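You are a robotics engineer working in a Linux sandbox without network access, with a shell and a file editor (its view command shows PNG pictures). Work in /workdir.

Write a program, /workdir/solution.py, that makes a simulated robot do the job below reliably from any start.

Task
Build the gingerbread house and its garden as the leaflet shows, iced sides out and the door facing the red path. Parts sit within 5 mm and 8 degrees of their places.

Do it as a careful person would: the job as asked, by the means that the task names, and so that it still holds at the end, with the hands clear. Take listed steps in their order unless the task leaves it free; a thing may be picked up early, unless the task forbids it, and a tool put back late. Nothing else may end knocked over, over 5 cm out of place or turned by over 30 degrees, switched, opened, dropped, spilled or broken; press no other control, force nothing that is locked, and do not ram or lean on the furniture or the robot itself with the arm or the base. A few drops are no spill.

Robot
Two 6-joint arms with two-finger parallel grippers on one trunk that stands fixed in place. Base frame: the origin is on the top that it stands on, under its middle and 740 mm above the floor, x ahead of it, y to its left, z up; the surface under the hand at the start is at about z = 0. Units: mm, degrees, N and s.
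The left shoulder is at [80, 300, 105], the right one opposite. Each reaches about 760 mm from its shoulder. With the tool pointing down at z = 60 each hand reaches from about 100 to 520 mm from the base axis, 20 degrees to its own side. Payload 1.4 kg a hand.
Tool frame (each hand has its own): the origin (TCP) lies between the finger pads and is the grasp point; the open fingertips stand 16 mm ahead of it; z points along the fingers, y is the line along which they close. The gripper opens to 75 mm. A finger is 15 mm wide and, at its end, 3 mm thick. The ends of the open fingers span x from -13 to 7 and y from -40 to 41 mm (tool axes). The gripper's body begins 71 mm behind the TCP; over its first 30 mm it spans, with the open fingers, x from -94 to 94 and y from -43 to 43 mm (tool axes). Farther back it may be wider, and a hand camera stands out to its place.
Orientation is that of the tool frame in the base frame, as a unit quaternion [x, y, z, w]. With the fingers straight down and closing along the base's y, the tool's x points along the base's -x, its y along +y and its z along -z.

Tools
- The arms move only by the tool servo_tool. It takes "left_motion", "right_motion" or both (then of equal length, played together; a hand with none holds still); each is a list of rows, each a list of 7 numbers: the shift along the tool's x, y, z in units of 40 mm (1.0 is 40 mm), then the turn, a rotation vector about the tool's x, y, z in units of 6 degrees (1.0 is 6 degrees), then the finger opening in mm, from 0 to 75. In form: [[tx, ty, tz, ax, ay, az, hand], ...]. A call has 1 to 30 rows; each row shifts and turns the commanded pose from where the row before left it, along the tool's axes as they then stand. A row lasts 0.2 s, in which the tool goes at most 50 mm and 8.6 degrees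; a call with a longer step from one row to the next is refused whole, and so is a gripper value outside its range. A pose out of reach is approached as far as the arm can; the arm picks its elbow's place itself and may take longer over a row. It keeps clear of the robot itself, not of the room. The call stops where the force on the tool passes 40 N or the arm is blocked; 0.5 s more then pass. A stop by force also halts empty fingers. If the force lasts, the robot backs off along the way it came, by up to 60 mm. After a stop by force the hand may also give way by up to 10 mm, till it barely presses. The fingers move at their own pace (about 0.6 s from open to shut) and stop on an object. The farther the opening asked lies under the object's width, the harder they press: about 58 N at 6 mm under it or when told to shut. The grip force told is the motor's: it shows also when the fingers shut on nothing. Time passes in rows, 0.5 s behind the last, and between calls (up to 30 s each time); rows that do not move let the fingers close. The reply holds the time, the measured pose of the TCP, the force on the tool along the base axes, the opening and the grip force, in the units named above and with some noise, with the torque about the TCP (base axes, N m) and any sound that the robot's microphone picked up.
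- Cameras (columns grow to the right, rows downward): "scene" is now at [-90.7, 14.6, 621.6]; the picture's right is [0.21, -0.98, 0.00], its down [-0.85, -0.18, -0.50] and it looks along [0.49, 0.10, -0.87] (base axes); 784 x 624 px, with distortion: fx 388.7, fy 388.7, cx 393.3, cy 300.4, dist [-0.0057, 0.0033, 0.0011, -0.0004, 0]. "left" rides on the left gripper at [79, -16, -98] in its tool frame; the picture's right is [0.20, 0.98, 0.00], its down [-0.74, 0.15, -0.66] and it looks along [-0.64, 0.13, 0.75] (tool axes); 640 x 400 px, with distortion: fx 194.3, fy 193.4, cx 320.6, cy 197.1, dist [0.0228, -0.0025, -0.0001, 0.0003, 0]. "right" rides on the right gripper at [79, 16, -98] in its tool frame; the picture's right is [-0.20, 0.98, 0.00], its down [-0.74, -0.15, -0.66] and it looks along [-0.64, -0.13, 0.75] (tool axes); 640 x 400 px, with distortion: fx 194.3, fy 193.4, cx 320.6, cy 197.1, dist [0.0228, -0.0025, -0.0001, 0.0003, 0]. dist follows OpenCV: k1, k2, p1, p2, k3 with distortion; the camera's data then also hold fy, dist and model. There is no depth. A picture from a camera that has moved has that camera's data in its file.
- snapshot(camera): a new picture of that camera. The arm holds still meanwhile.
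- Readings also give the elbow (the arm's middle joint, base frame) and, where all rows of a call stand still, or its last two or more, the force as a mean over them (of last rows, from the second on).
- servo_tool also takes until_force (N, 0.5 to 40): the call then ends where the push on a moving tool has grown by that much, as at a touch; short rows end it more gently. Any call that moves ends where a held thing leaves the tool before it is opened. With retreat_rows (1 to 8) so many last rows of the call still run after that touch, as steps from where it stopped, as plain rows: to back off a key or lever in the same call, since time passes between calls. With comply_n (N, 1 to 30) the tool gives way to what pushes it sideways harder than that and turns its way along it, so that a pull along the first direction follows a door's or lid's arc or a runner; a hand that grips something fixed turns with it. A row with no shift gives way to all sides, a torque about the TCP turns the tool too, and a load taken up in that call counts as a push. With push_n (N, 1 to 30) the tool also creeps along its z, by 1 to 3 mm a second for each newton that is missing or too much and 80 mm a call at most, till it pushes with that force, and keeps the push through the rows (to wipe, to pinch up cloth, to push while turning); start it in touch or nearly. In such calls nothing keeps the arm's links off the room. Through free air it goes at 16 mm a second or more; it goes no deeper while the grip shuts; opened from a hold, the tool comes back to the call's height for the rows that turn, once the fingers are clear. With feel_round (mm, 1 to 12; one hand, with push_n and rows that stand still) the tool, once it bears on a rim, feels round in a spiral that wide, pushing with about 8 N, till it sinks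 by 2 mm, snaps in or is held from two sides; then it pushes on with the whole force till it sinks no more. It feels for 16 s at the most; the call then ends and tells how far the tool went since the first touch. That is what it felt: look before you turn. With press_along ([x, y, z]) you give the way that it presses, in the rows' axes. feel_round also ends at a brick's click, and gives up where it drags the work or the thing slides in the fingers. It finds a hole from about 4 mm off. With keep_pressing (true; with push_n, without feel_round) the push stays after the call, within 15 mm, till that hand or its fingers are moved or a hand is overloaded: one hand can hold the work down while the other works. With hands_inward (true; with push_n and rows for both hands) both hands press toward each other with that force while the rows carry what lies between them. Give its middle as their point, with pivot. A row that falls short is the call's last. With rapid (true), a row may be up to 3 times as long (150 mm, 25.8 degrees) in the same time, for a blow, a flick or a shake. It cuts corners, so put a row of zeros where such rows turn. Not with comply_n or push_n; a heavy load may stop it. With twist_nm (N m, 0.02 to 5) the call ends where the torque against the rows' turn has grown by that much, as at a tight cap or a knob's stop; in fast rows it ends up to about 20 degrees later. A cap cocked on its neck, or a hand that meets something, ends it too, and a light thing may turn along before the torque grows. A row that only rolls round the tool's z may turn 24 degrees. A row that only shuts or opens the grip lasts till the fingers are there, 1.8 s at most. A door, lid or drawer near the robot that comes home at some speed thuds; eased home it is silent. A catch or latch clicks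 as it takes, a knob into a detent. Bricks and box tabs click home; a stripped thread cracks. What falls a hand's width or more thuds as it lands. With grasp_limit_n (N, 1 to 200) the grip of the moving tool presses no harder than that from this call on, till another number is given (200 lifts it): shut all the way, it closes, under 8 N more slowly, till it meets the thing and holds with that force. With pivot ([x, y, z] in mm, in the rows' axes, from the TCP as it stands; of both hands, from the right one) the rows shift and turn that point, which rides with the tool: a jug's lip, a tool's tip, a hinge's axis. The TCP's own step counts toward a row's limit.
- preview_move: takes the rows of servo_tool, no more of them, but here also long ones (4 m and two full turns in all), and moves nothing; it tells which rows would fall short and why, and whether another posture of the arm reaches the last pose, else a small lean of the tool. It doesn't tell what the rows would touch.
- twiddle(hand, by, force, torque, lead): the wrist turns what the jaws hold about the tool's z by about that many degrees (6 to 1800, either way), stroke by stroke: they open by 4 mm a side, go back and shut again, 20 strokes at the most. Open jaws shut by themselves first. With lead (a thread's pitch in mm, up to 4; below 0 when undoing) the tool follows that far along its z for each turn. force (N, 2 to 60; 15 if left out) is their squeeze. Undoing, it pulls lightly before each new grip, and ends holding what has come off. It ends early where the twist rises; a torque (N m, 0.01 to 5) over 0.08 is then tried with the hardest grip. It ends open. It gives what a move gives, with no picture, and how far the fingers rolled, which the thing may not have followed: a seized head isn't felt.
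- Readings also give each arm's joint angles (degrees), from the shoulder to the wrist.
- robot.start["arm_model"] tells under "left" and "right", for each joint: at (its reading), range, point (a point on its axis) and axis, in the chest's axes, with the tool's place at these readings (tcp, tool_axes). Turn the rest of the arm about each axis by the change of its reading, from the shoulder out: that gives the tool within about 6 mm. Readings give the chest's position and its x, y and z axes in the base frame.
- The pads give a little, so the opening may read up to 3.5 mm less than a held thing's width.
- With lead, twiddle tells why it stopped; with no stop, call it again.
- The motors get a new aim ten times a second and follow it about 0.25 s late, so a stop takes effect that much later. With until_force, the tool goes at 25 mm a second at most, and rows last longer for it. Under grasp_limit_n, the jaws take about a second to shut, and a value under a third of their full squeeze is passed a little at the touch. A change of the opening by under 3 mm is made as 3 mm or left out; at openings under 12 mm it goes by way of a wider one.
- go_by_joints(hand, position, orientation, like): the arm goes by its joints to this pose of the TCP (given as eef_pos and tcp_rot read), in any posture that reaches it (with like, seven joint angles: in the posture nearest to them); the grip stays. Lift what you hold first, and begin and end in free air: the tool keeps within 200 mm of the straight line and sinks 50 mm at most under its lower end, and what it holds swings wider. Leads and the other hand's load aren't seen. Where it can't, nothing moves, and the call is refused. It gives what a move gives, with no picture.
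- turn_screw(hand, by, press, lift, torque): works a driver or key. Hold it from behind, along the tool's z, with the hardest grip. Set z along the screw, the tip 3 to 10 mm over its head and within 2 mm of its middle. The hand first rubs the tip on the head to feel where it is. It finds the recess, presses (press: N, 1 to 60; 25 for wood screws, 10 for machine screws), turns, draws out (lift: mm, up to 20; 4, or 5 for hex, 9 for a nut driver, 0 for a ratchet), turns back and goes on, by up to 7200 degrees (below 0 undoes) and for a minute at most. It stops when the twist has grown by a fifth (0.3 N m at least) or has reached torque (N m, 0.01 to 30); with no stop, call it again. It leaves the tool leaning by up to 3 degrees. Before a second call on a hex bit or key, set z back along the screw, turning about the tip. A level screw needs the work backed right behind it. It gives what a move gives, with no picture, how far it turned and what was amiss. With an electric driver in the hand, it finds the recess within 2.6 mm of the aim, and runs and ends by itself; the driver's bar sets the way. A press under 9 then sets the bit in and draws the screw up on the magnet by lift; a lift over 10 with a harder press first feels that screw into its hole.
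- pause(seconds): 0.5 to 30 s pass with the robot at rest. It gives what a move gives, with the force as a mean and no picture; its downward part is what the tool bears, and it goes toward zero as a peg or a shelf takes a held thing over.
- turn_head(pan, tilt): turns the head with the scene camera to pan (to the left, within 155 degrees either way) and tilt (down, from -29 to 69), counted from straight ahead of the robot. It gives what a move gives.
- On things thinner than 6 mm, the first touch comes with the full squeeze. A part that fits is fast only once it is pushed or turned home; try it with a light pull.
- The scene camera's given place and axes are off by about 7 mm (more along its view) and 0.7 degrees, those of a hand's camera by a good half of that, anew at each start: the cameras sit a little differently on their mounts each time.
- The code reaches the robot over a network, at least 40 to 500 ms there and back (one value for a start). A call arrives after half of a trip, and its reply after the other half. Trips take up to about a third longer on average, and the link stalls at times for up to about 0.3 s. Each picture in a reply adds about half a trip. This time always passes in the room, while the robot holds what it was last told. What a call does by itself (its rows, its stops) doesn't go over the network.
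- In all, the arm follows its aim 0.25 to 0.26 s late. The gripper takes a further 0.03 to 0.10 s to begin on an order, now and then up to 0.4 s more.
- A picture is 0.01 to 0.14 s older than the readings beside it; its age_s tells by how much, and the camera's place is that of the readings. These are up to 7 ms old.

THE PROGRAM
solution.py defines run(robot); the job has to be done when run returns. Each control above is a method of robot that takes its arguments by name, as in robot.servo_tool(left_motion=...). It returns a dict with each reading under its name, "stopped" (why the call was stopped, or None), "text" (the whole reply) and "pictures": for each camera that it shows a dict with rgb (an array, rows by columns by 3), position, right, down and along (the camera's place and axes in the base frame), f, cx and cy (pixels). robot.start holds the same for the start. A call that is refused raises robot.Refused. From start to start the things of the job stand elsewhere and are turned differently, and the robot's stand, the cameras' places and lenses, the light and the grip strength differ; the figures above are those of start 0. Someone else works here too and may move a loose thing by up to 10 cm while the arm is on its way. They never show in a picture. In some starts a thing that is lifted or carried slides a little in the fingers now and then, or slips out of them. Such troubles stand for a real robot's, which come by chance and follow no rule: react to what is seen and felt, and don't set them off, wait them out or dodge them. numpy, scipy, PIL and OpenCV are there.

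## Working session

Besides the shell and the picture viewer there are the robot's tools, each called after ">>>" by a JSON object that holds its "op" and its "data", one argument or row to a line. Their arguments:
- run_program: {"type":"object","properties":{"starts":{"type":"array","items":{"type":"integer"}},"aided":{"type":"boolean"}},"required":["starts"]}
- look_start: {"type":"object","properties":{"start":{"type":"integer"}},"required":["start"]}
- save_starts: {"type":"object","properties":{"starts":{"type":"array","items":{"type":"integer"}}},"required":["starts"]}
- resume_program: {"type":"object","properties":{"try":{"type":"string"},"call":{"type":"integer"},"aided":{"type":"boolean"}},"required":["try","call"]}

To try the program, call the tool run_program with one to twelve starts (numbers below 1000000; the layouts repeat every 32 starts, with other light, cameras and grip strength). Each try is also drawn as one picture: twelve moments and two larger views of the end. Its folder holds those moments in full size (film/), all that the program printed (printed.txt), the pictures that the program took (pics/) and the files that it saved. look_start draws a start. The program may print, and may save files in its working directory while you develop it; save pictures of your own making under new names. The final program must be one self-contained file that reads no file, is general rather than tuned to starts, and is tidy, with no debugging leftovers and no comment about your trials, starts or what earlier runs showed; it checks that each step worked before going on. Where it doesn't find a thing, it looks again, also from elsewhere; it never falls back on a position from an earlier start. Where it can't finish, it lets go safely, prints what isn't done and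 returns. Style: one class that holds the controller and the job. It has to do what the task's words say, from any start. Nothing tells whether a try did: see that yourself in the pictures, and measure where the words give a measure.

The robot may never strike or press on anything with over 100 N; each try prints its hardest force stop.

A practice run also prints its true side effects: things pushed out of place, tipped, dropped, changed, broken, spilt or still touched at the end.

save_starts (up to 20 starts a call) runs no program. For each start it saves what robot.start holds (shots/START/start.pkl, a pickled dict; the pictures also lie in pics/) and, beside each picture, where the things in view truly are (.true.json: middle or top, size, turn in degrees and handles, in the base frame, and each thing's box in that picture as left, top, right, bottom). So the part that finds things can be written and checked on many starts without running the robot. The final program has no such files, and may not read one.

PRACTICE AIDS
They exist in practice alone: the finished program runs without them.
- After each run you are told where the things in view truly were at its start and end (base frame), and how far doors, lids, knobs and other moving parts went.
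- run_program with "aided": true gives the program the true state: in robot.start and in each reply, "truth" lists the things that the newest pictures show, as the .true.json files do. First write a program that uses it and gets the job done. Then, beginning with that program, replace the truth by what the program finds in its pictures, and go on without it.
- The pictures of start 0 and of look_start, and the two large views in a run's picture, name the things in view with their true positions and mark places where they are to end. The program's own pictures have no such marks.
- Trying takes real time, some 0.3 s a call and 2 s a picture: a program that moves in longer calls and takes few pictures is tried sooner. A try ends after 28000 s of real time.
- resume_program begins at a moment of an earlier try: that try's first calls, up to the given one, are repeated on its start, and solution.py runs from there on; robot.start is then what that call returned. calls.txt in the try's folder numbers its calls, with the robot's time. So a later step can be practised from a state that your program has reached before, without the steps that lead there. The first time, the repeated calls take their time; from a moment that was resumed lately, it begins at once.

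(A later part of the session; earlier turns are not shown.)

```bash
cd /workdir; wc -l src/*.py; ls dev
```

```text
   242 src/1_geometry.py
   293 src/2_shapes.py
   230 src/3_vision.py
   141 src/4_parts.py
   280 src/5_filter.py
   237 src/6_find.py
   191 src/7_motion.py
   129 src/8_plan.py
   399 src/9_job.py
  2142 total
__pycache__
a.txt
a_.py
armba.py
armfit.py
b.txt
ba_board.py
board_views.pkl
bv_4872.pkl
bv_4886.pkl
bv_4892.pkl
bv_4896.pkl
cal2.py
cal_lolly.py
coll.py
e1.py
ed.py
ev.sh
ext.py
fin.py
fitjaw.py
flat.pkl
flat2.pkl
house.py
layouts.pkl
lg.sh
lib.py
lolchk.py
mk.py
mos.py
o2.py
ortho.py
par.sh
probe_d.py
probe_sc.py
pv_4872.pkl
pv_4886.pkl
pv_4892.pkl
pv_4896.pkl
rd.py
resid.pkl
resid.py
roofchk.py
roofpress.py
sc.pkl
sc.py
scale.py
scfit.py
seatstat.py
sh.py
shp.py
spy.py
starts.pkl
t1.py
t2.py
t3.py
t4.py
t5.py
t6.py
t7.py
t8.py
t_rw.py
t_sc.py
t_sc2.py
t_sc3.py
t_sc4.py
tri.py
viz.py
why.py
```

```bash
cd /workdir; cat src/1_geometry.py src/2_shapes.py src/4_parts.py
```

```text
"""Builds the gingerbread house and its garden.

Every thing has a shape, and one Kalman filter holds the poses of all things together with the errors of the
arms and cameras. Pictures feed it by fitting the shapes' edges. Units: mm and degrees; twists are in radians.
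"""
import contextlib
import functools
import itertools
from types import SimpleNamespace as Record

import cv2
import numpy as np
from scipy.sparse.csgraph import dijkstra
from scipy.spatial.distance import cdist
from scipy.spatial.transform import Rotation

UP = np.array([0.0, 0.0, 1.0])
DEGREE = np.pi / 180


# ---------------------------------------------------------------- poses (4 x 4 matrices, or stacks of them)

def spin(axis, degrees):
    angle = np.radians(np.asarray(degrees, float))
    i, j = {"x": (1, 2), "y": (2, 0), "z": (0, 1)}[axis]
    pose = np.zeros(angle.shape + (4, 4)) + np.eye(4)
    pose[..., i, i] = pose[..., j, j] = np.cos(angle)
    pose[..., j, i], pose[..., i, j] = np.sin(angle), -np.sin(angle)
    return pose


def shift(x, y, z):
    offset = np.stack(np.broadcast_arrays(x, y, z), -1)
    pose = np.zeros(offset.shape[:-1] + (4, 4)) + np.eye(4)
    pose[..., :3, 3] = offset
    return pose


def inverse(pose):
    return np.linalg.inv(pose)


def apply(pose, points):
    return points @ np.swapaxes(pose[..., :3, :3], -1, -2) + pose[..., None, :3, 3]


def from_twist(twist):
    pose = shift(*twist[:3])
    pose[:3, :3] = Rotation.from_rotvec(twist[3:]).as_matrix()
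    return pose


def to_twist(pose):
    return np.r_[pose[:3, 3], Rotation.from_matrix(pose[:3, :3]).as_rotvec()]


def adjoint(pose):
    matrix = np.kron(np.eye(2), pose[:3, :3])
    matrix[:3, 3:] = np.cross(pose[:3, 3], pose[:3, :3].T).T
    return matrix


def length(vectors):
    return np.linalg.norm(vectors, axis=-1)


def unit(vectors):
    return vectors / (length(vectors)[..., None] + 1e-12)


def dot(a, b):
    return (a * b).sum(-1)


def spread(mm, degrees):
    """The covariance of a twist with these standard deviations."""
    return np.diag(np.r_[np.broadcast_to(mm, 3), np.broadcast_to(degrees, 3) * DEGREE] ** 2)


def turned(covariance, pose):
    """A twist's covariance in the axes of a frame that has this pose."""
    mapping = adjoint(inverse(pose))
    return mapping @ covariance @ mapping.T


def mismatch(a, b):
    """Distance and angle between two poses."""
    twist = to_twist(inverse(a) @ b)
    return length(twist[:3]), length(twist[3:]) / DEGREE


def aligned(vector):
    """The least rotation that takes z to the vector."""
    axis = np.cross(UP, vector)
    angle = np.arctan2(length(axis), vector[2])
    return from_twist(np.r_[0, 0, 0, unit(axis + [1e-9, 0, 0]) * angle])


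# ---------------------------------------------------------------- the arms

SIDES = {"left": 1, "right": -1}
UPPER_ARM, FOREARM, ELBOW_BEND, WRIST, TOOL_OFFSET, TOOL_LENGTH = 264.0, 252.3, 13.77, 74.0, 44.06, 166.3
JOINT_LOW = np.array([-148.0, -88, 2, -88, -88, -118])
JOINT_HIGH = np.array([148.0, 118, 175, 88, 88, 118])
JOINT_REACH = np.array([7.5, 8, 6.5, 4.5, 3.5, 2.2])  # about how far a degree moves the hand
JOINT_AXES = (2, 1, 1, 1, 0, 2)
CAMERA_MOUNTS = {"left": from_twist(np.r_[78.0, -16.7, -98.1, np.radians([-34.35, -27.97, 74.73])]),
                 "right": from_twist(np.r_[78.0, 16.7, -98.1, np.radians([-29.47, -36.26, 96.87])])}
POINT_DOWN = spin("y", 180)


def link_frames(side, joints):
    """The frames of the six links and of the tool."""
    pan, shoulder, elbow, pitch, yaw, roll = np.moveaxis(joints, -1, 0)
    steps = (shift(60, 300 * side, 105) @ spin("z", pan), shift(20, 0, 0) @ spin("y", shoulder),
             shift(0, 0, UPPER_ARM) @ spin("y", elbow - ELBOW_BEND),
             shift(0, 0, FOREARM) @ spin("y", pitch + ELBOW_BEND),
             shift(0, 0, WRIST) @ spin("x", yaw), spin("z", roll), shift(TOOL_OFFSET, 0, TOOL_LENGTH))
    return list(itertools.accumulate(steps, np.matmul))


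def tool_pose(side, joints):
    return link_frames(side, joints)[-1]


def solve_joints(side, pose):
    """Joint angles for tool poses; out of reach the elbow comes out straighter than it can be."""
    wrist = pose[..., :3, :] @ [-TOOL_OFFSET, 0, -TOOL_LENGTH, 1] - [60, 300 * side, 105]
    pan = np.degrees(np.arctan2(wrist[..., 1], wrist[..., 0]))
    hand = spin("z", -pan) @ pose
    lean = np.degrees(np.arctan2(hand[..., 0, 2], hand[..., 2, 2])) % 360
    yaw = -np.degrees(np.arcsin(np.clip(hand[..., 1, 2], -1, 1)))
    roll = np.degrees(np.arctan2(hand[..., 1, 0], hand[..., 1, 1]))
    out = length(wrist[..., :2]) - 20 - WRIST * np.sin(lean * DEGREE)
    up = wrist[..., 2] - WRIST * np.cos(lean * DEGREE)
    cosine = (out ** 2 + up ** 2 - UPPER_ARM ** 2 - FOREARM ** 2) / (2 * UPPER_ARM * FOREARM)
    bend = np.arccos(np.clip(cosine, -1, 1))
    shoulder = np.degrees(np.arctan2(out, up) - np.arctan2(FOREARM * np.sin(bend), UPPER_ARM + FOREARM * np.cos(bend)))
    elbow = np.degrees(bend) + ELBOW_BEND
    return np.stack([pan, shoulder, elbow, lean - shoulder - elbow, yaw, roll], -1)


def joint_room(joints):
    """Degrees to the nearest joint limit, counting a nearly straight elbow as one."""
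    room = np.minimum(joints - JOINT_LOW, JOINT_HIGH - joints).min(-1)
    return np.minimum(room, joints[..., 2] - ELBOW_BEND - 12)


def joint_twists(side, joints):
    """The twist of the tool in the base frame for one degree of each joint (6 x 6)."""
    frames = link_frames(side, joints)
    axes = np.array([frame[:3, k] for frame, k in zip(frames, JOINT_AXES)]) * DEGREE
    return np.c_[np.cross([frame[:3, 3] for frame in frames[:6]], axes), axes].T


def gravity_torques(side, joints):
    frames = link_frames(side, joints)
    masses = ((1, 1.5, (0, 0, 132)), (2, 1.0, (0, 0, 126)), (3, 0.45, (0, 0, 37)), (4, 0.4, (0, 0, 0)),
              (5, 0.7, (9, 0, 71)))
    torques = np.zeros(6)
    for link, mass, centre in masses:
        for j in range(link + 1):
            lever = (frames[link] @ np.r_[centre, 1])[:3] - frames[j][:3, 3]
            torques[j] -= 0.00981 * mass * np.cross(lever, UP) @ frames[j][:3, JOINT_AXES[j]]
    return torques


def read_joints(hand, reply):
    """Joint angles from a reply, refined by the more finely given tool position."""
    side, given = SIDES[hand], reply[hand + "_joint angles"]
    joints = np.array([-side * given[0], given[1], given[3], given[4], -side * (given[5] - 90), -side * given[6]])
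    position = tool_pose(side, joints)[:3, 3]
    slope = (adjoint(shift(*-position)) @ joint_twists(side, joints))[:3]
    return joints + slope.T @ np.linalg.solve(slope @ slope.T + 4 * np.eye(3), reply[hand + "_eef_pos"] - position)


# Cross-sections of a finger: z, rear x, inner and outer distance from the pad's plane. Its front lies at x = 6.8.
FINGER = np.array([[16, -4.6, 0, 2.5], [4, -15.9, 0, 4.85], [-10.5, -29.9, 1, 7.4], [-30, -47.3, 2.3, 15.4],
                   [-48, -81, 5.6, 23.3], [-66, -94, 5.6, 24.8]])
FINGER_FRONT = 6.8


def finger_balls():
    """Balls (x, y from the pad's plane, z, radius) that fill one finger."""
    balls = []
    for z in (14.7, 11, 6.5, 1, -5.5, -13, -22, -33, -46, -58):
        rear, outer = (np.interp(-z, -FINGER[:, 0], FINGER[:, k]) for k in (1, 3))
        radius = outer / 2
        count = int((FINGER_FRONT - rear - 2 * radius) / max(1.2 * radius, 4.5)) + 2
        balls += [(x, radius, z, radius) for x in np.linspace(rear + radius, FINGER_FRONT - radius, count)]
    return np.array(balls)


def body_balls(side):
    """Balls (x, y, z, radius) that fill the gripper's housing, its motor and its camera."""
    balls = [(x, y, -78, 7) for x in np.linspace(-87, 4, 9) for y in np.linspace(-36, 36, 7)]
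    balls += [(x, y, -65, 7) for x in np.linspace(-87, 4, 9) for y in (-29, 29)]
    balls += [(3, y, -65, 7) for y in np.linspace(-20, 20, 5)]
    balls += [(x, y, -94, 12) for x in (-80, -4) for y in (-24, -8, 8, 24)]
    balls += [(-TOOL_OFFSET, 0, z, 34) for z in (-105, -125, -145, -166)]
    balls += [(x, -16 * side, -114, 14) for x in (5, 25, 45, 65)]
    balls += [(86, -16 * side + y, -107, 19) for y in (-6, 6)]
    return np.array(balls, float)


FINGER_BALLS = finger_balls()
BODY_BALLS = {side: body_balls(side) for side in (1, -1)}
LINK_BALLS = ((1, np.array([[0.0, 0, z, 42] for z in np.linspace(40, 230, 6)] + [[0, 0, UPPER_ARM, 55]])),
              (2, np.array([[x, 0.0, z, 42] for x, z in zip(np.linspace(-45, -5, 6), np.linspace(40, 215, 6))])),
              (3, np.array([[0.0, 0, z, 44] for z in (0, 37, 74)])))
# The room that the robot keeps for a hand when it guards against meeting itself.
HAND_BOUNDS = np.array([[x, s * y, z, radius] for s in (1, -1) for x, y, z, radius in
                        ((-5, 28, 5, 26), (0, 42, -50, 30), (-72, 40, -64, 36), (-44, 0, -125, 42), (82, 10, -112, 26))], float)
POLE_BALLS = np.array([[-0.25 * z, 0, z, 34] for z in range(0, 330, 40)] + [[0, 0, z, 52] for z in (-8, 140, 180)])
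BASE_BALLS = np.array([[x, 300 * side + y, -6.0, 12] for side in (1, -1) for x in (35, 55, 75, 88)
                       for y in range(-90, 91, 15)] + [[60, 300 * side, z, 54] for side in (1, -1) for z in (35, 90)])


def hand_balls(side, opening):
    finger = FINGER_BALLS + [0, opening / 2, 0, 0]
    return np.vstack([finger, finger * [1, -1, 1, 1], BODY_BALLS[side]])


def carried(pose, balls):
    centres = apply(pose, balls[:, :3])
    return np.concatenate([centres, np.broadcast_to(balls[:, 3:], centres.shape[:-1] + (1,))], -1)


def link_balls(side, joints):
    frames = link_frames(side, joints)
    return np.concatenate([carried(frames[link], balls) for link, balls in LINK_BALLS], -2)


def fold_gap(side, joints, balls):
    """The least gap between the arm's two long links and these balls, which ride on the tool."""
    frames, gaps = link_frames(side, joints), []
    for link, reach, radius, near in ((1, UPPER_ARM, 40, balls), (2, FOREARM, 56, balls[balls[:, 2] > -120])):
        centres = apply(inverse(frames[link]) @ frames[-1], near[:, :3])
        gaps.append((length(centres - np.clip(centres, 0, reach) * UP) - radius - near[:, 3]).min(-1))
    return np.minimum(*gaps)


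# ---------------------------------------------------------------- shapes

# An edge sample shows: only in silhouette; also as a fold; always as a step of colour; as a white line;
# or only in silhouette, on a round face.
OUTLINE, FOLD, MARK, LINE, ROUND = range(5)
EDGE = np.dtype([("point", float, 3), ("along", float, 3), ("face", float, 3), ("flank", float, 3),
                 ("out", float, 3), ("kind", int), ("colour", int), ("step", float)])
# Weights on log red, green and blue whose sum is higher inside a thing of that colour than around it.
CONTRASTS = {"white": (0, 0, 0.6), "black": (-0.25, -0.25, -0.25), "wood": (0.3, 0.3, 0.3), "ginger": (2, -2, 0),
             "green": (-1, 1, 0), "red": (1, -1, 0), "orange": (1.6, -0.9, -0.5), "yellow": (-0.6, 1.5, -0.8),
             "purple": (0, -0.8, 0.8), "pink": (0, -1, 1.2)}
CONTRAST_WEIGHTS = np.array(list(CONTRASTS.values()))
UPRIGHT = spin("x", 90)
CELL, RIM = 0.5, 16.0


def edge_samples(point, along, face, flank, kind, colour, step, out=None):
    edges = np.zeros(len(point), EDGE)
    edges["point"], edges["along"], edges["face"], edges["flank"] = point, along, face, flank
    edges["out"] = unit(edges["face"] + edges["flank"]) if out is None else out
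    edges["kind"], edges["colour"], edges["step"] = kind, list(CONTRASTS).index(colour), step
    return edges


def moved_edges(pose, edges):
    edges = edges.copy()
    edges["point"] = apply(pose, edges["point"])
    for name in ("along", "face", "flank", "out"):
        edges[name] = edges[name] @ pose[:3, :3].T
    return edges


def trace(line, step, closed=True):
    """Points along a flat polyline, with their directions and right-hand normals."""
    line = np.c_[np.asarray(line, float), np.zeros(len(line))]
    points, directions = [], []
    for a, b in zip(line, np.roll(line, -1, 0) if closed else line[1:]):
        count = max(1, round(length(b - a) / step))
        points.append(a + np.outer((np.arange(count) + 0.5) / count, b - a))
        directions.append(np.tile(unit(b - a), (count, 1)))
    return np.vstack(points), np.vstack(directions), np.cross(np.vstack(directions), UP)


def box(x, y, width, height, radius=0):
    signs = np.array([(1, 1), (-1, 1), (-1, -1), (1, -1)])
    centres = [x, y] + signs * [width / 2 - radius, height / 2 - radius]
    if not radius:
        return centres
    return np.vstack([arc(*centre, radius, 90 * k, 90 * k + 90, 5) for k, centre in enumerate(centres)])


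def arc(x, y, radius, start=0, end=345, count=24):
    angles = np.radians(np.linspace(start, end, count))
    return np.c_[x + radius * np.cos(angles), y + radius * np.sin(angles)]


def mirrored(half):
    """The whole outline from its right half, given from the bottom up."""
    half = np.asarray(half, float)
    return np.vstack([half, (half * [-1, 1])[::-1][half[::-1, 0] > 0]])


def distance_field(outline, holes=()):
    corner = outline.min(0) - RIM
    size = np.ceil((outline.max(0) + RIM - corner) / CELL).astype(int)
    mask = np.zeros(size[::-1], np.uint8)
    for value, line in [(1, outline)] + [(0, hole) for hole in holes]:
        cv2.fillPoly(mask, [np.round((line - corner) / CELL * 16).astype(np.int32)], value, shift=4)
    inside, outside = (cv2.distanceTransform(m, cv2.DIST_L2, 5) for m in (mask, 1 - mask))
    return corner, (outside - np.maximum(inside - 1, 0)) * CELL


def prism(outline, low, high, colour, holes=(), bevel=0.0, step=2.0):
    """An outline drawn out along z. With a bevel, the holes' upper rims are chamfered and dark inside."""
    outline, edges = np.asarray(outline, float), []
    for line in [outline] + ([] if bevel else [hole[::-1] for hole in holes]):
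        points, along, out = trace(line, step)
        edges += [edge_samples(points + UP * z, along, UP * sign, out, FOLD, colour, step)
                  for z, sign in ((high, 1), (low, -1))]
        corners = np.c_[line, np.zeros(len(line))]
        after = np.cross(unit(np.roll(corners, -1, 0) - corners), UP)
        before = np.roll(after, 1, 0)
        sharp = np.cross(before, after)[:, 2] > 0.5
        count = max(2, round((high - low) / step))
        edges += [edge_samples(corners[sharp] + UP * z, UP, before[sharp], after[sharp], FOLD, colour, step)
                  for z in np.linspace(low + 1.2, high - 1.2, count)]
    for hole in holes if bevel else ():
        points, along, out = trace(hole[::-1], step)
        slope = unit(out + UP)
        edges += [edge_samples(points + UP * high - out * bevel, along, UP, slope, OUTLINE, colour, step),
                  edge_samples(points + UP * (high - bevel), along, slope, out, MARK, colour, step, out)]
    corner, field = distance_field(outline, holes)
    return [Record(frame=np.eye(4), corner=corner, field=field, span=(low, high))], np.concatenate(edges)


def lathe(profile, colour):
    """A profile of (radius, z), given from the bottom up, turned about z."""
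< truncated lines 340-418 >
...+ 2] for corner in corners]
        normals = [unit(np.cross(b[0] - a[0], a[0] - a[1])) for a, b in zip(ring, ring[1:] + ring[:1])]
        for j in range(3):
            points = np.linspace(*ring[j], 11)[1:-1]
            edges.append(edge_samples(points, unit(points[1] - points[0]), normals[j - 1], normals[j], OUTLINE, "black", 2))
    tip = np.linspace(corners[1][0], corners[2][0], 5)[1:-1]
    edges = np.concatenate(edges + [edge_samples(tip, (0, 1, 0), UP, (1, 0, 0), FOLD, "black", 2)])
    return shape(([], edges), ([], moved_edges(np.diag([1.0, -1, 1, 1]), edges)))


TAB, PEG = 11.0, 11.0
BOARD_TOP, TRAY_TOP = 18.0, 16.0
RIDGE, PEG_FROM_RIDGE = 115.0, 47.0
GABLE_X, WALL_X, WALL_Y, FRONT_X = (88.9, -30.0), 29.45, 51.7, -88.9
TREE_X, TREE_Y, FENCE_Y = -50.7, 106.5, 52.4
LOLLIPOP_HOLES = {"orange": (76.5, 108.0), "red": (21.7, 108.1)}
GUMDROP_HOLES = {"green": (84.0, -110.1), "purple": (44.1, -110.1), "yellow": (4.2, -110.1)}
BALL, LOLLIPOP_TIP, GUMDROP_HALF = 12.5, 55.5, 14.5


def board_shape():
    slots = [box(x, 0, 7.6, 72) for x in GABLE_X] + [box(FRONT_X, 0, 7.6, 22)]
    for s in (1, -1):
        slots += [box(WALL_X, s * WALL_Y, 62, 7.6), box(TREE_X, s * TREE_Y, 7.6, 26), box(FRONT_X, s * FENCE_Y, 7.6, 36)]
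    slots += [arc(x, y, 3.6, 0, 330, 12) for x, y in LOLLIPOP_HOLES.values()]
    slots += [arc(x, y, 9.5) for x, y in GUMDROP_HOLES.values()]
    solids, edges = prism(box(0, 0, 211, 275, 15), -BOARD_TOP, 0, "white", slots, bevel=1.0, step=2.5)
    rim = np.maximum(np.abs(edges["point"][:, 0]) - 100, np.abs(edges["point"][:, 1]) - 130) > 0
    edges["kind"][rim], edges["step"][rim] = OUTLINE, 0.8
    stripes = [trace(box(x, 0, 9, 18), 3) for x in (-46, -60, -74)]
    path = np.concatenate([edge_samples(p, t, UP, UP, MARK, "red", 3, n) for p, t, n in stripes])
    return shape((solids, edges), ([], path))


def gable_shape(windows, door):
    peg = [(8.3, 0), (8.3, 7), (6, PEG), (-6, PEG), (-8.3, 7), (-8.3, 0)]
    peg = [(0.7071 * (PEG_FROM_RIDGE + a + b), RIDGE - 0.7071 * (PEG_FROM_RIDGE + a - b)) for a, b in peg]
    half = [(35, -TAB), (35, 0), (55, 0), (55, RIDGE - 55), *peg, (0, RIDGE)]
    eaves = [(x - 9.3 * k, z + 9.3 * k) for k in range(5) for x, z in ((46.3, 59.0), (41.6, 59.8))] + [(0, 105)]
    lines = [line for spot in windows for line in window(*spot)] + [mirrored(eaves)]
    if door:
        lines.append([(15.5, 3), *arc(0, 28.3, 15.5, 0, 180, 7), (-15.5, 3)])
    return plate(half, "ginger", lines, both_sides=False)


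def roof_shape():
    """Lies in the x-y plane with its long side along y, and its knob's foot at the origin."""
    y = np.linspace(-72, 72, 61)
    waves = [np.c_[s * (x + 2.9 * np.cos(y * 2 * np.pi / 19.3)), y] for x in (18.8, 36) for s in (1, -1)]
    return shape(prism(box(0, 0, 94, 158, 5), -6, 0, "ginger", [box(0, s * 59.5, 18, 9) for s in (1, -1)], step=3),
                 lathe([(0, -1), (11, -1), (11, 17.5), (10.2, 18.6), (0, 18.6)], "pink"), icing(waves, 0.3))


def lollipop_shape(colour):
    """Stands along z, with the middle of its ball at the origin."""
    return shape(lathe(arc(0, 0, BALL, -90, 90, 13).clip([0, -99]), colour),
                 lathe([(0, -LOLLIPOP_TIP), (3.1, -LOLLIPOP_TIP), (3.1, -BALL), (0, -BALL)], "white"))


def gumdrop_shape(colour):
    return shape(lathe([(0, -14.5), (8, -14.5), (9, -13.5), (9, 5.2), (8.5, 9.3), (7, 12.6), (4.7, 14.1), (0, 14.5)], colour))


def pair(line):
    return [line, np.multiply(line, (-1, 1))]


def boughs(*spots):
    return [[(x - 4.5, z + 1.3), (x, z - 1.3), (x + 4.5, z + 1.3)] for x, z in spots]


SHAPES = {
    "board": board_shape(),
    "tray": shape(prism(box(0, 0, 300, 256, 10), -TRAY_TOP, 0, "wood", step=8)),
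    "wall": plate([(30, -TAB), (30, 0), (55.5, 0), (55.5, 59)], "ginger",
                  window(25.2, 28.9, 23) + window(-25.2, 28.9, 23) + [[(5.3 * k, 8.2 - 3.4 * (k % 2)) for k in range(-9, 10)]],
                  both_sides=False),
    "back gable": gable_shape([(0, 38.6, 32.8)], door=False),
    "front gable": gable_shape([(0, 71, 17.4), (34.3, 30.8, 17.4), (-34.3, 30.8, 17.4)], door=True),
    "lower tree": plate([(12, -TAB), (12, 0), (28, 0), (28, 5), (19, 21.6), (22.3, 21.6), (13.3, 42), (16.3, 42),
                         (11, 58.3), (5.7, 58.3), (4.1, 54.5), (4.1, 30)], "green",
                        boughs((12, 26.8), (-12, 26.8)) + pair([(22, 8.7), (12.3, 6.7), (6.5, 9.7)])),
    "upper tree": plate([(4.1, 30.8), (4.1, 3), (6, 0), (28, 0), (28, 6), (18.6, 22.3), (22.3, 22.3), (13.3, 42.7),
                         (16.5, 42.7), (7.8, 62.3), (10.3, 62.3), (0, 82)], "green",
                        boughs((12, 27), (-12, 27), (0, 66))),
    "fence": plate([(17, -TAB), (17, 0), (24, 0), (24, 26), (18, 34.3), (12, 26.5), (6, 34.3), (0, 26.5)], "ginger",
                   [[(x, 4), (x, 28.5)] for x in (-18, -6, 6, 18)] + [[(-22, 14), (22, 14)]]),
    "man": plate([(10, -TAB), (10, 0), (15.5, 0), (16, 5), (9.3, 19), (9.3, 24), (17.5, 23.5), (20, 28), (17, 33.5),
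                  *arc(0, 44.5, 9.2, -50, 90, 8).clip([0, 0])], "ginger",
                 pair([(16, 24.5), (16, 31)]) + pair([(0, 39.6), (2.2, 39.8), (4.4, 42)])),
    "roof": roof_shape(),
    "leaflet": shape(prism([(0, 0), (300, 0), (300, 275), (158, 275)], -226, 226, "white", step=30), frame=UPRIGHT),
    "basket": shape(prism(box(0, 0, 280, 360), 0, 85, "white", step=30)),
    "cloths": shape(prism(box(0, 0, 260, 300), 0, 55, "white", step=30)),
    "candy stick": shape(lathe([(0, -75), (4.5, -75), (6, -73), (6, 73), (4.5, 75), (0, 75)], "white")),
    **{colour + " lollipop": lollipop_shape(colour) for colour in LOLLIPOP_HOLES},
    **{colour + " gumdrop": gumdrop_shape(colour) for colour in GUMDROP_HOLES},
}

# What each tray holds, in the tray's frame.
STOCK = {
    "rack": [(form, shift(85, y, 0)) for form, y in (("front gable", 96), ("back gable", 32), ("wall", -32), ("wall", -96))],
    "tray": [("lower tree", shift(112, 96, 0)), ("lower tree", shift(112, 32, 0)), ("upper tree", shift(112, -32, -12)),
             ("upper tree", shift(112, -96, -12)), ("fence", shift(36, 96, 0)), ("fence", shift(36, 32, 0)),
             ("man", shift(36, -32, 0)), ("purple gumdrop", shift(-40, 32, 14.5)), ("green gumdrop", shift(-40, -32, 14.5)),
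             ("candy stick", shift(-110, 0, 10) @ UPRIGHT)],
}
# What stands around the work, in the frame of the garden's tray.
SURROUNDINGS = {"leaflet": shift(168, 295, -TRAY_TOP), "basket": shift(40, -440, -TRAY_TOP),
                "cloths": shift(-235, -430, -TRAY_TOP)}


def group(members):
    """One shape from several (shape, pose)."""
    moved = [shape((form.solids, form.edges), frame=pose) for form, pose in members]
    return shape(*((form.solids, form.edges) for form in moved))


# ---------------------------------------------------------------- the parts: how they are held, lie and fit

FLIPS = spin("z", [0, 180])
SPINS = spin("z", np.arange(0, 360, 15))
END_OVER_END = spin("x", 180)
GRIP_FORCE = 15.0
HOLE_DEPTH = 11.0
CAMERA_SIGHT = np.array([-0.6, 0, 0.8])  # from a hand's camera to its fingertips
# Offsets in a part's x and y that are tried in turn till it goes in.
NUDGES = [(0, 0), (0, 0), (0, 0), (2, 0), (-2, 0), (0, 1.6), (0, -1.6), (4, 0), (-4, 0)]
NUDGES_ROUND = [(0, 0), (0, 0), (0, 0), *arc(0, 0, 1.8, 0, 300, 6)[[0, 3, 1, 4, 2, 5]], (0, 0)]
NUDGES_ACROSS = [(0, y) for y in (0, 0, -1.2, 1.2, 0, -0.6, 0.6, -2.4, 2.4, -1.8, 1.8)]


def grasps(spot, turns, depth, width, pinch, cost=0.0):
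    """Tool poses in the part's frame. The pads meet the part at the spot, that far along the tool's z, and bring
    the pinch points (given from the spot) into the middle between them."""
    return [Record(pose=shift(*spot) @ turn @ flip @ POINT_DOWN @ shift(1, 0, -depth), width=width, cost=cost,
                   pinch=np.add(spot, pinch)) for turn in turns for flip in FLIPS]


def tilts(low, high, step=10):
    return spin("y", np.arange(low, high + 1, step))


def kind(form, holds, turns, rests, tint, patch, mark=(0, 0, 0), feet=((0, 0, 0),), **more):
    """Turns leave the part looking the same. Rests are its poses on a flat top, below the mark, which is the middle
    of a patch (mm2) of that tint. Its seat bears it at the feet, and may be a tight fit, with more leeway along some
    of the part's axes. The wobble is by how many degrees the part may turn any way in the jaws."""
    def fits(grasp):
        balls = carried(grasp.pose, hand_balls(1, grasp.width + 3))
        return (surface_distance(SHAPES[form], balls[:, :3]) > balls[:, 3]).all()
    fields = dict(grasps=list(filter(fits, holds)), turns=turns, rests=rests, tint=tint, patch=patch, wobble=0.0,
                  mark=np.array(mark, float), feet=np.array(feet, float), tight=False, leeway=1.0, nudges=NUDGES)
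    return Record(**{**fields, **more})


def plate_kind(form, heights, tint, patch, edgewise=()):
    """Is taken by its faces at these heights, or by its edges at some (height, width)."""
    faces, edges = [(10, 0, 0), (-10, 0, 0), (0, 0, 10)], [(0, 0, -6), (0, 0, 6)]
    holds = [grasp for rank, z in enumerate(heights) for grasp in
             grasps((0, 0, z), tilts(-60, 60, 5), 10.5 if form == "upper tree" else 8, 6, faces, rank / 2)]
    holds += [grasp for z, width in edgewise
              for grasp in grasps((0, 0, z), spin("z", 90) @ tilts(-60, 60, 5), 9, width, edges, 3)]
    middle = 0.55 * SHAPES[form].low[2] + 0.45 * SHAPES[form].high[2]
    rests = shift(0, 0, 3) @ spin("x", [90, -90]) @ shift(0, 0, -middle)
    return kind(form, holds, FLIPS[:1] if "wall" in form or "gable" in form else FLIPS, rests, tint, patch, (0, 0, middle))


def lollipop_kind(colour):
    holds = [grasp for slant in (0, 20, -20, 40, -40, 55, -55) for depth, cost in ((7.5, 0), (11, 2.5)) for grasp in
             grasps((0, 0, 0), spin("x", slant) @ tilts(0, 130), depth, 2 * BALL, [(0, 0, 0)], cost + abs(slant) / 20)]
    for grasp in holds:  # The ball should not hide the stick.
        grasp.cost += 3 * (-grasp.pose[2, :3] @ CAMERA_SIGHT > 0.9)
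    return kind(colour + " lollipop", holds, SPINS, [shift(0, 0, BALL) @ spin("y", 80.2)], colour, 480,
                feet=[(0, 0, HOLE_DEPTH - LOLLIPOP_TIP)], wobble=4.0, tight=True, nudges=NUDGES_ROUND)


def gumdrop_kind(colour):
    axis = [(0, 0, -5), (0, 0, 5)]
    holds = [grasp for z, depth, cost in ((3, 9, 0), (3, 11, 0.3), (5, 11.5, 0.8), (5, 13, 2))
             for grasp in grasps((0, 0, z), tilts(0, 130), depth, 18, axis, cost)]
    holds += grasps((0, 0, 0), [UPRIGHT], 11, 2 * GUMDROP_HALF, [(0, 0, 0)], 3)
    rests = [shift(0, 0, GUMDROP_HALF), shift(0, 0, 9) @ spin("y", 90)]
    return kind(colour + " gumdrop", holds, SPINS, rests, colour, 380, wobble=1.0)


def roof_kind():
    holds = [grasp for tilt, depth in ((0, 9), (15, 10), (-15, 10), (30, 11), (-30, 11))
             for grasp in grasps((0, 0, 11), SPINS[:12] @ spin("y", tilt), depth, 22, [(0, 0, -6), (0, 0, 6)], abs(tilt) / 30)]
    return kind("roof", holds, FLIPS, [shift(0, 0, 6)], "pink", 560, (0, 0, 10), [(0, 59.5, 0), (0, -59.5, 0)],
                wobble=1.5, tight=True, leeway=np.array([3.0, 1, 1]), nudges=NUDGES_ACROSS)


def stick_kind():
    holds = grasps((0, 0, 0), tilts(45, 135, 5), 12.5, 12, [(0, 0, -8), (0, 0, 8)])
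    turns = np.concatenate([SPINS, END_OVER_END @ SPINS])
    return kind("candy stick", holds, turns, [shift(0, 0, 6) @ spin("y", 90)], "red", 100, feet=[(0, 0, 50), (0, 0, -50)])


KINDS = {
    "wall": plate_kind("wall", (44,), "ginger", 6000),
    "back gable": plate_kind("back gable", (90, 76, 62), "ginger", 9000),
    "front gable": plate_kind("front gable", (90, 76, 62), "ginger", 8000),
    "lower tree": plate_kind("lower tree", (32, 44), "green", 2000),
    "upper tree": plate_kind("upper tree", (69,), "green", 2000),
    "fence": plate_kind("fence", (19,), "ginger", 1400, [(17, 48)]),
    "man": plate_kind("man", (30, 42), "ginger", 1400, [(44.5, 18.4), (28, 40)]),
    "roof": roof_kind(),
    "candy stick": stick_kind(),
    **{colour + " lollipop": lollipop_kind(colour) for colour in LOLLIPOP_HOLES},
    **{colour + " gumdrop": gumdrop_kind(colour) for colour in GUMDROP_HOLES},
}
LOOSE = ["roof", "roof", "red lollipop", "orange lollipop", "yellow gumdrop"]


def station(parent, pose, depth=0.0, way=UP, aside=(0, 0, 0), **more):
    """A place for a part. It comes out along the way, is free after that depth, and then also moves aside. The place
    needs other seats to be filled; with an anchor, it shifts with that point of their parts."""
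    fields = dict(parent=parent, pose=pose, depth=depth, way=np.asarray(way, float), aside=np.asarray(aside, float),
                  needs=[], anchor=None, toll=0.0, part=None)
    return Record(**{**fields, **more})


def leaflet_seats(board):
    """The parts' places on the board, in the leaflet's order."""
    seats = {}

    def add(name, form, pose, depth=TAB, **more):
        seats[name] = station(board, pose, depth, name=name, form=form, **more)

    for hand, side in SIDES.items():
        add(hand + " wall", "wall", shift(WALL_X, side * WALL_Y, 0) @ spin("z", 90 + 90 * side))
    for name, x, side in zip(("back gable", "front gable"), GABLE_X, (1, -1)):
        add(name, name, shift(x, 0, 0) @ spin("z", 90 * side), aside=(0.6 * side, 0, 0))
    for colour, (x, y) in LOLLIPOP_HOLES.items():
        add(colour + " lollipop", colour + " lollipop", shift(x, y, LOLLIPOP_TIP - HOLE_DEPTH), HOLE_DEPTH)
    for colour, (x, y) in GUMDROP_HOLES.items():
        add(colour + " gumdrop", colour + " gumdrop", shift(x, y, GUMDROP_HALF - HOLE_DEPTH), HOLE_DEPTH)
    gables = [seats["back gable"], seats["front gable"]]
    for hand, side in SIDES.items():
        slope = shift(WALL_X, 0, RIDGE) @ spin("x", -45 * side)
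        add(hand + " roof panel", "roof", slope @ shift(0, side * PEG_FROM_RIDGE, 6) @ spin("z", 90), PEG,
            way=slope[:3, 2], needs=gables)
    add("candy stick", "candy stick", shift(WALL_X, 0, RIDGE + 8.5) @ spin("y", 90), 0,
        needs=[seats[hand + " roof panel"] for hand in SIDES], anchor=0 * UP)
    for hand, side in SIDES.items():
        add(hand + " lower tree half", "lower tree", shift(TREE_X, side * TREE_Y, 0) @ spin("z", 90))
    for hand, side in SIDES.items():
        add(hand + " upper tree half", "upper tree", shift(TREE_X, side * TREE_Y, 0), 58,
            needs=[seats[hand + " lower tree half"]], anchor=45 * UP)
    for hand, side in SIDES.items():  # The fences go in leaning a little, so that the hand clears the roof.
        add(hand + " fence", "fence", shift(FRONT_X - 0.4, side * FENCE_Y, 0) @ spin("y", -3.5) @ spin("z", 90))
    add("gingerbread man", "man", shift(FRONT_X, 0, 0) @ spin("z", 90))
    return list(seats.values())


# Whose empty seats a part may stand in while it is taken anew; by default those of its own form.
LODGINGS = {"wall": ("wall", "back gable", "front gable"), "back gable": ("front gable",)}
```

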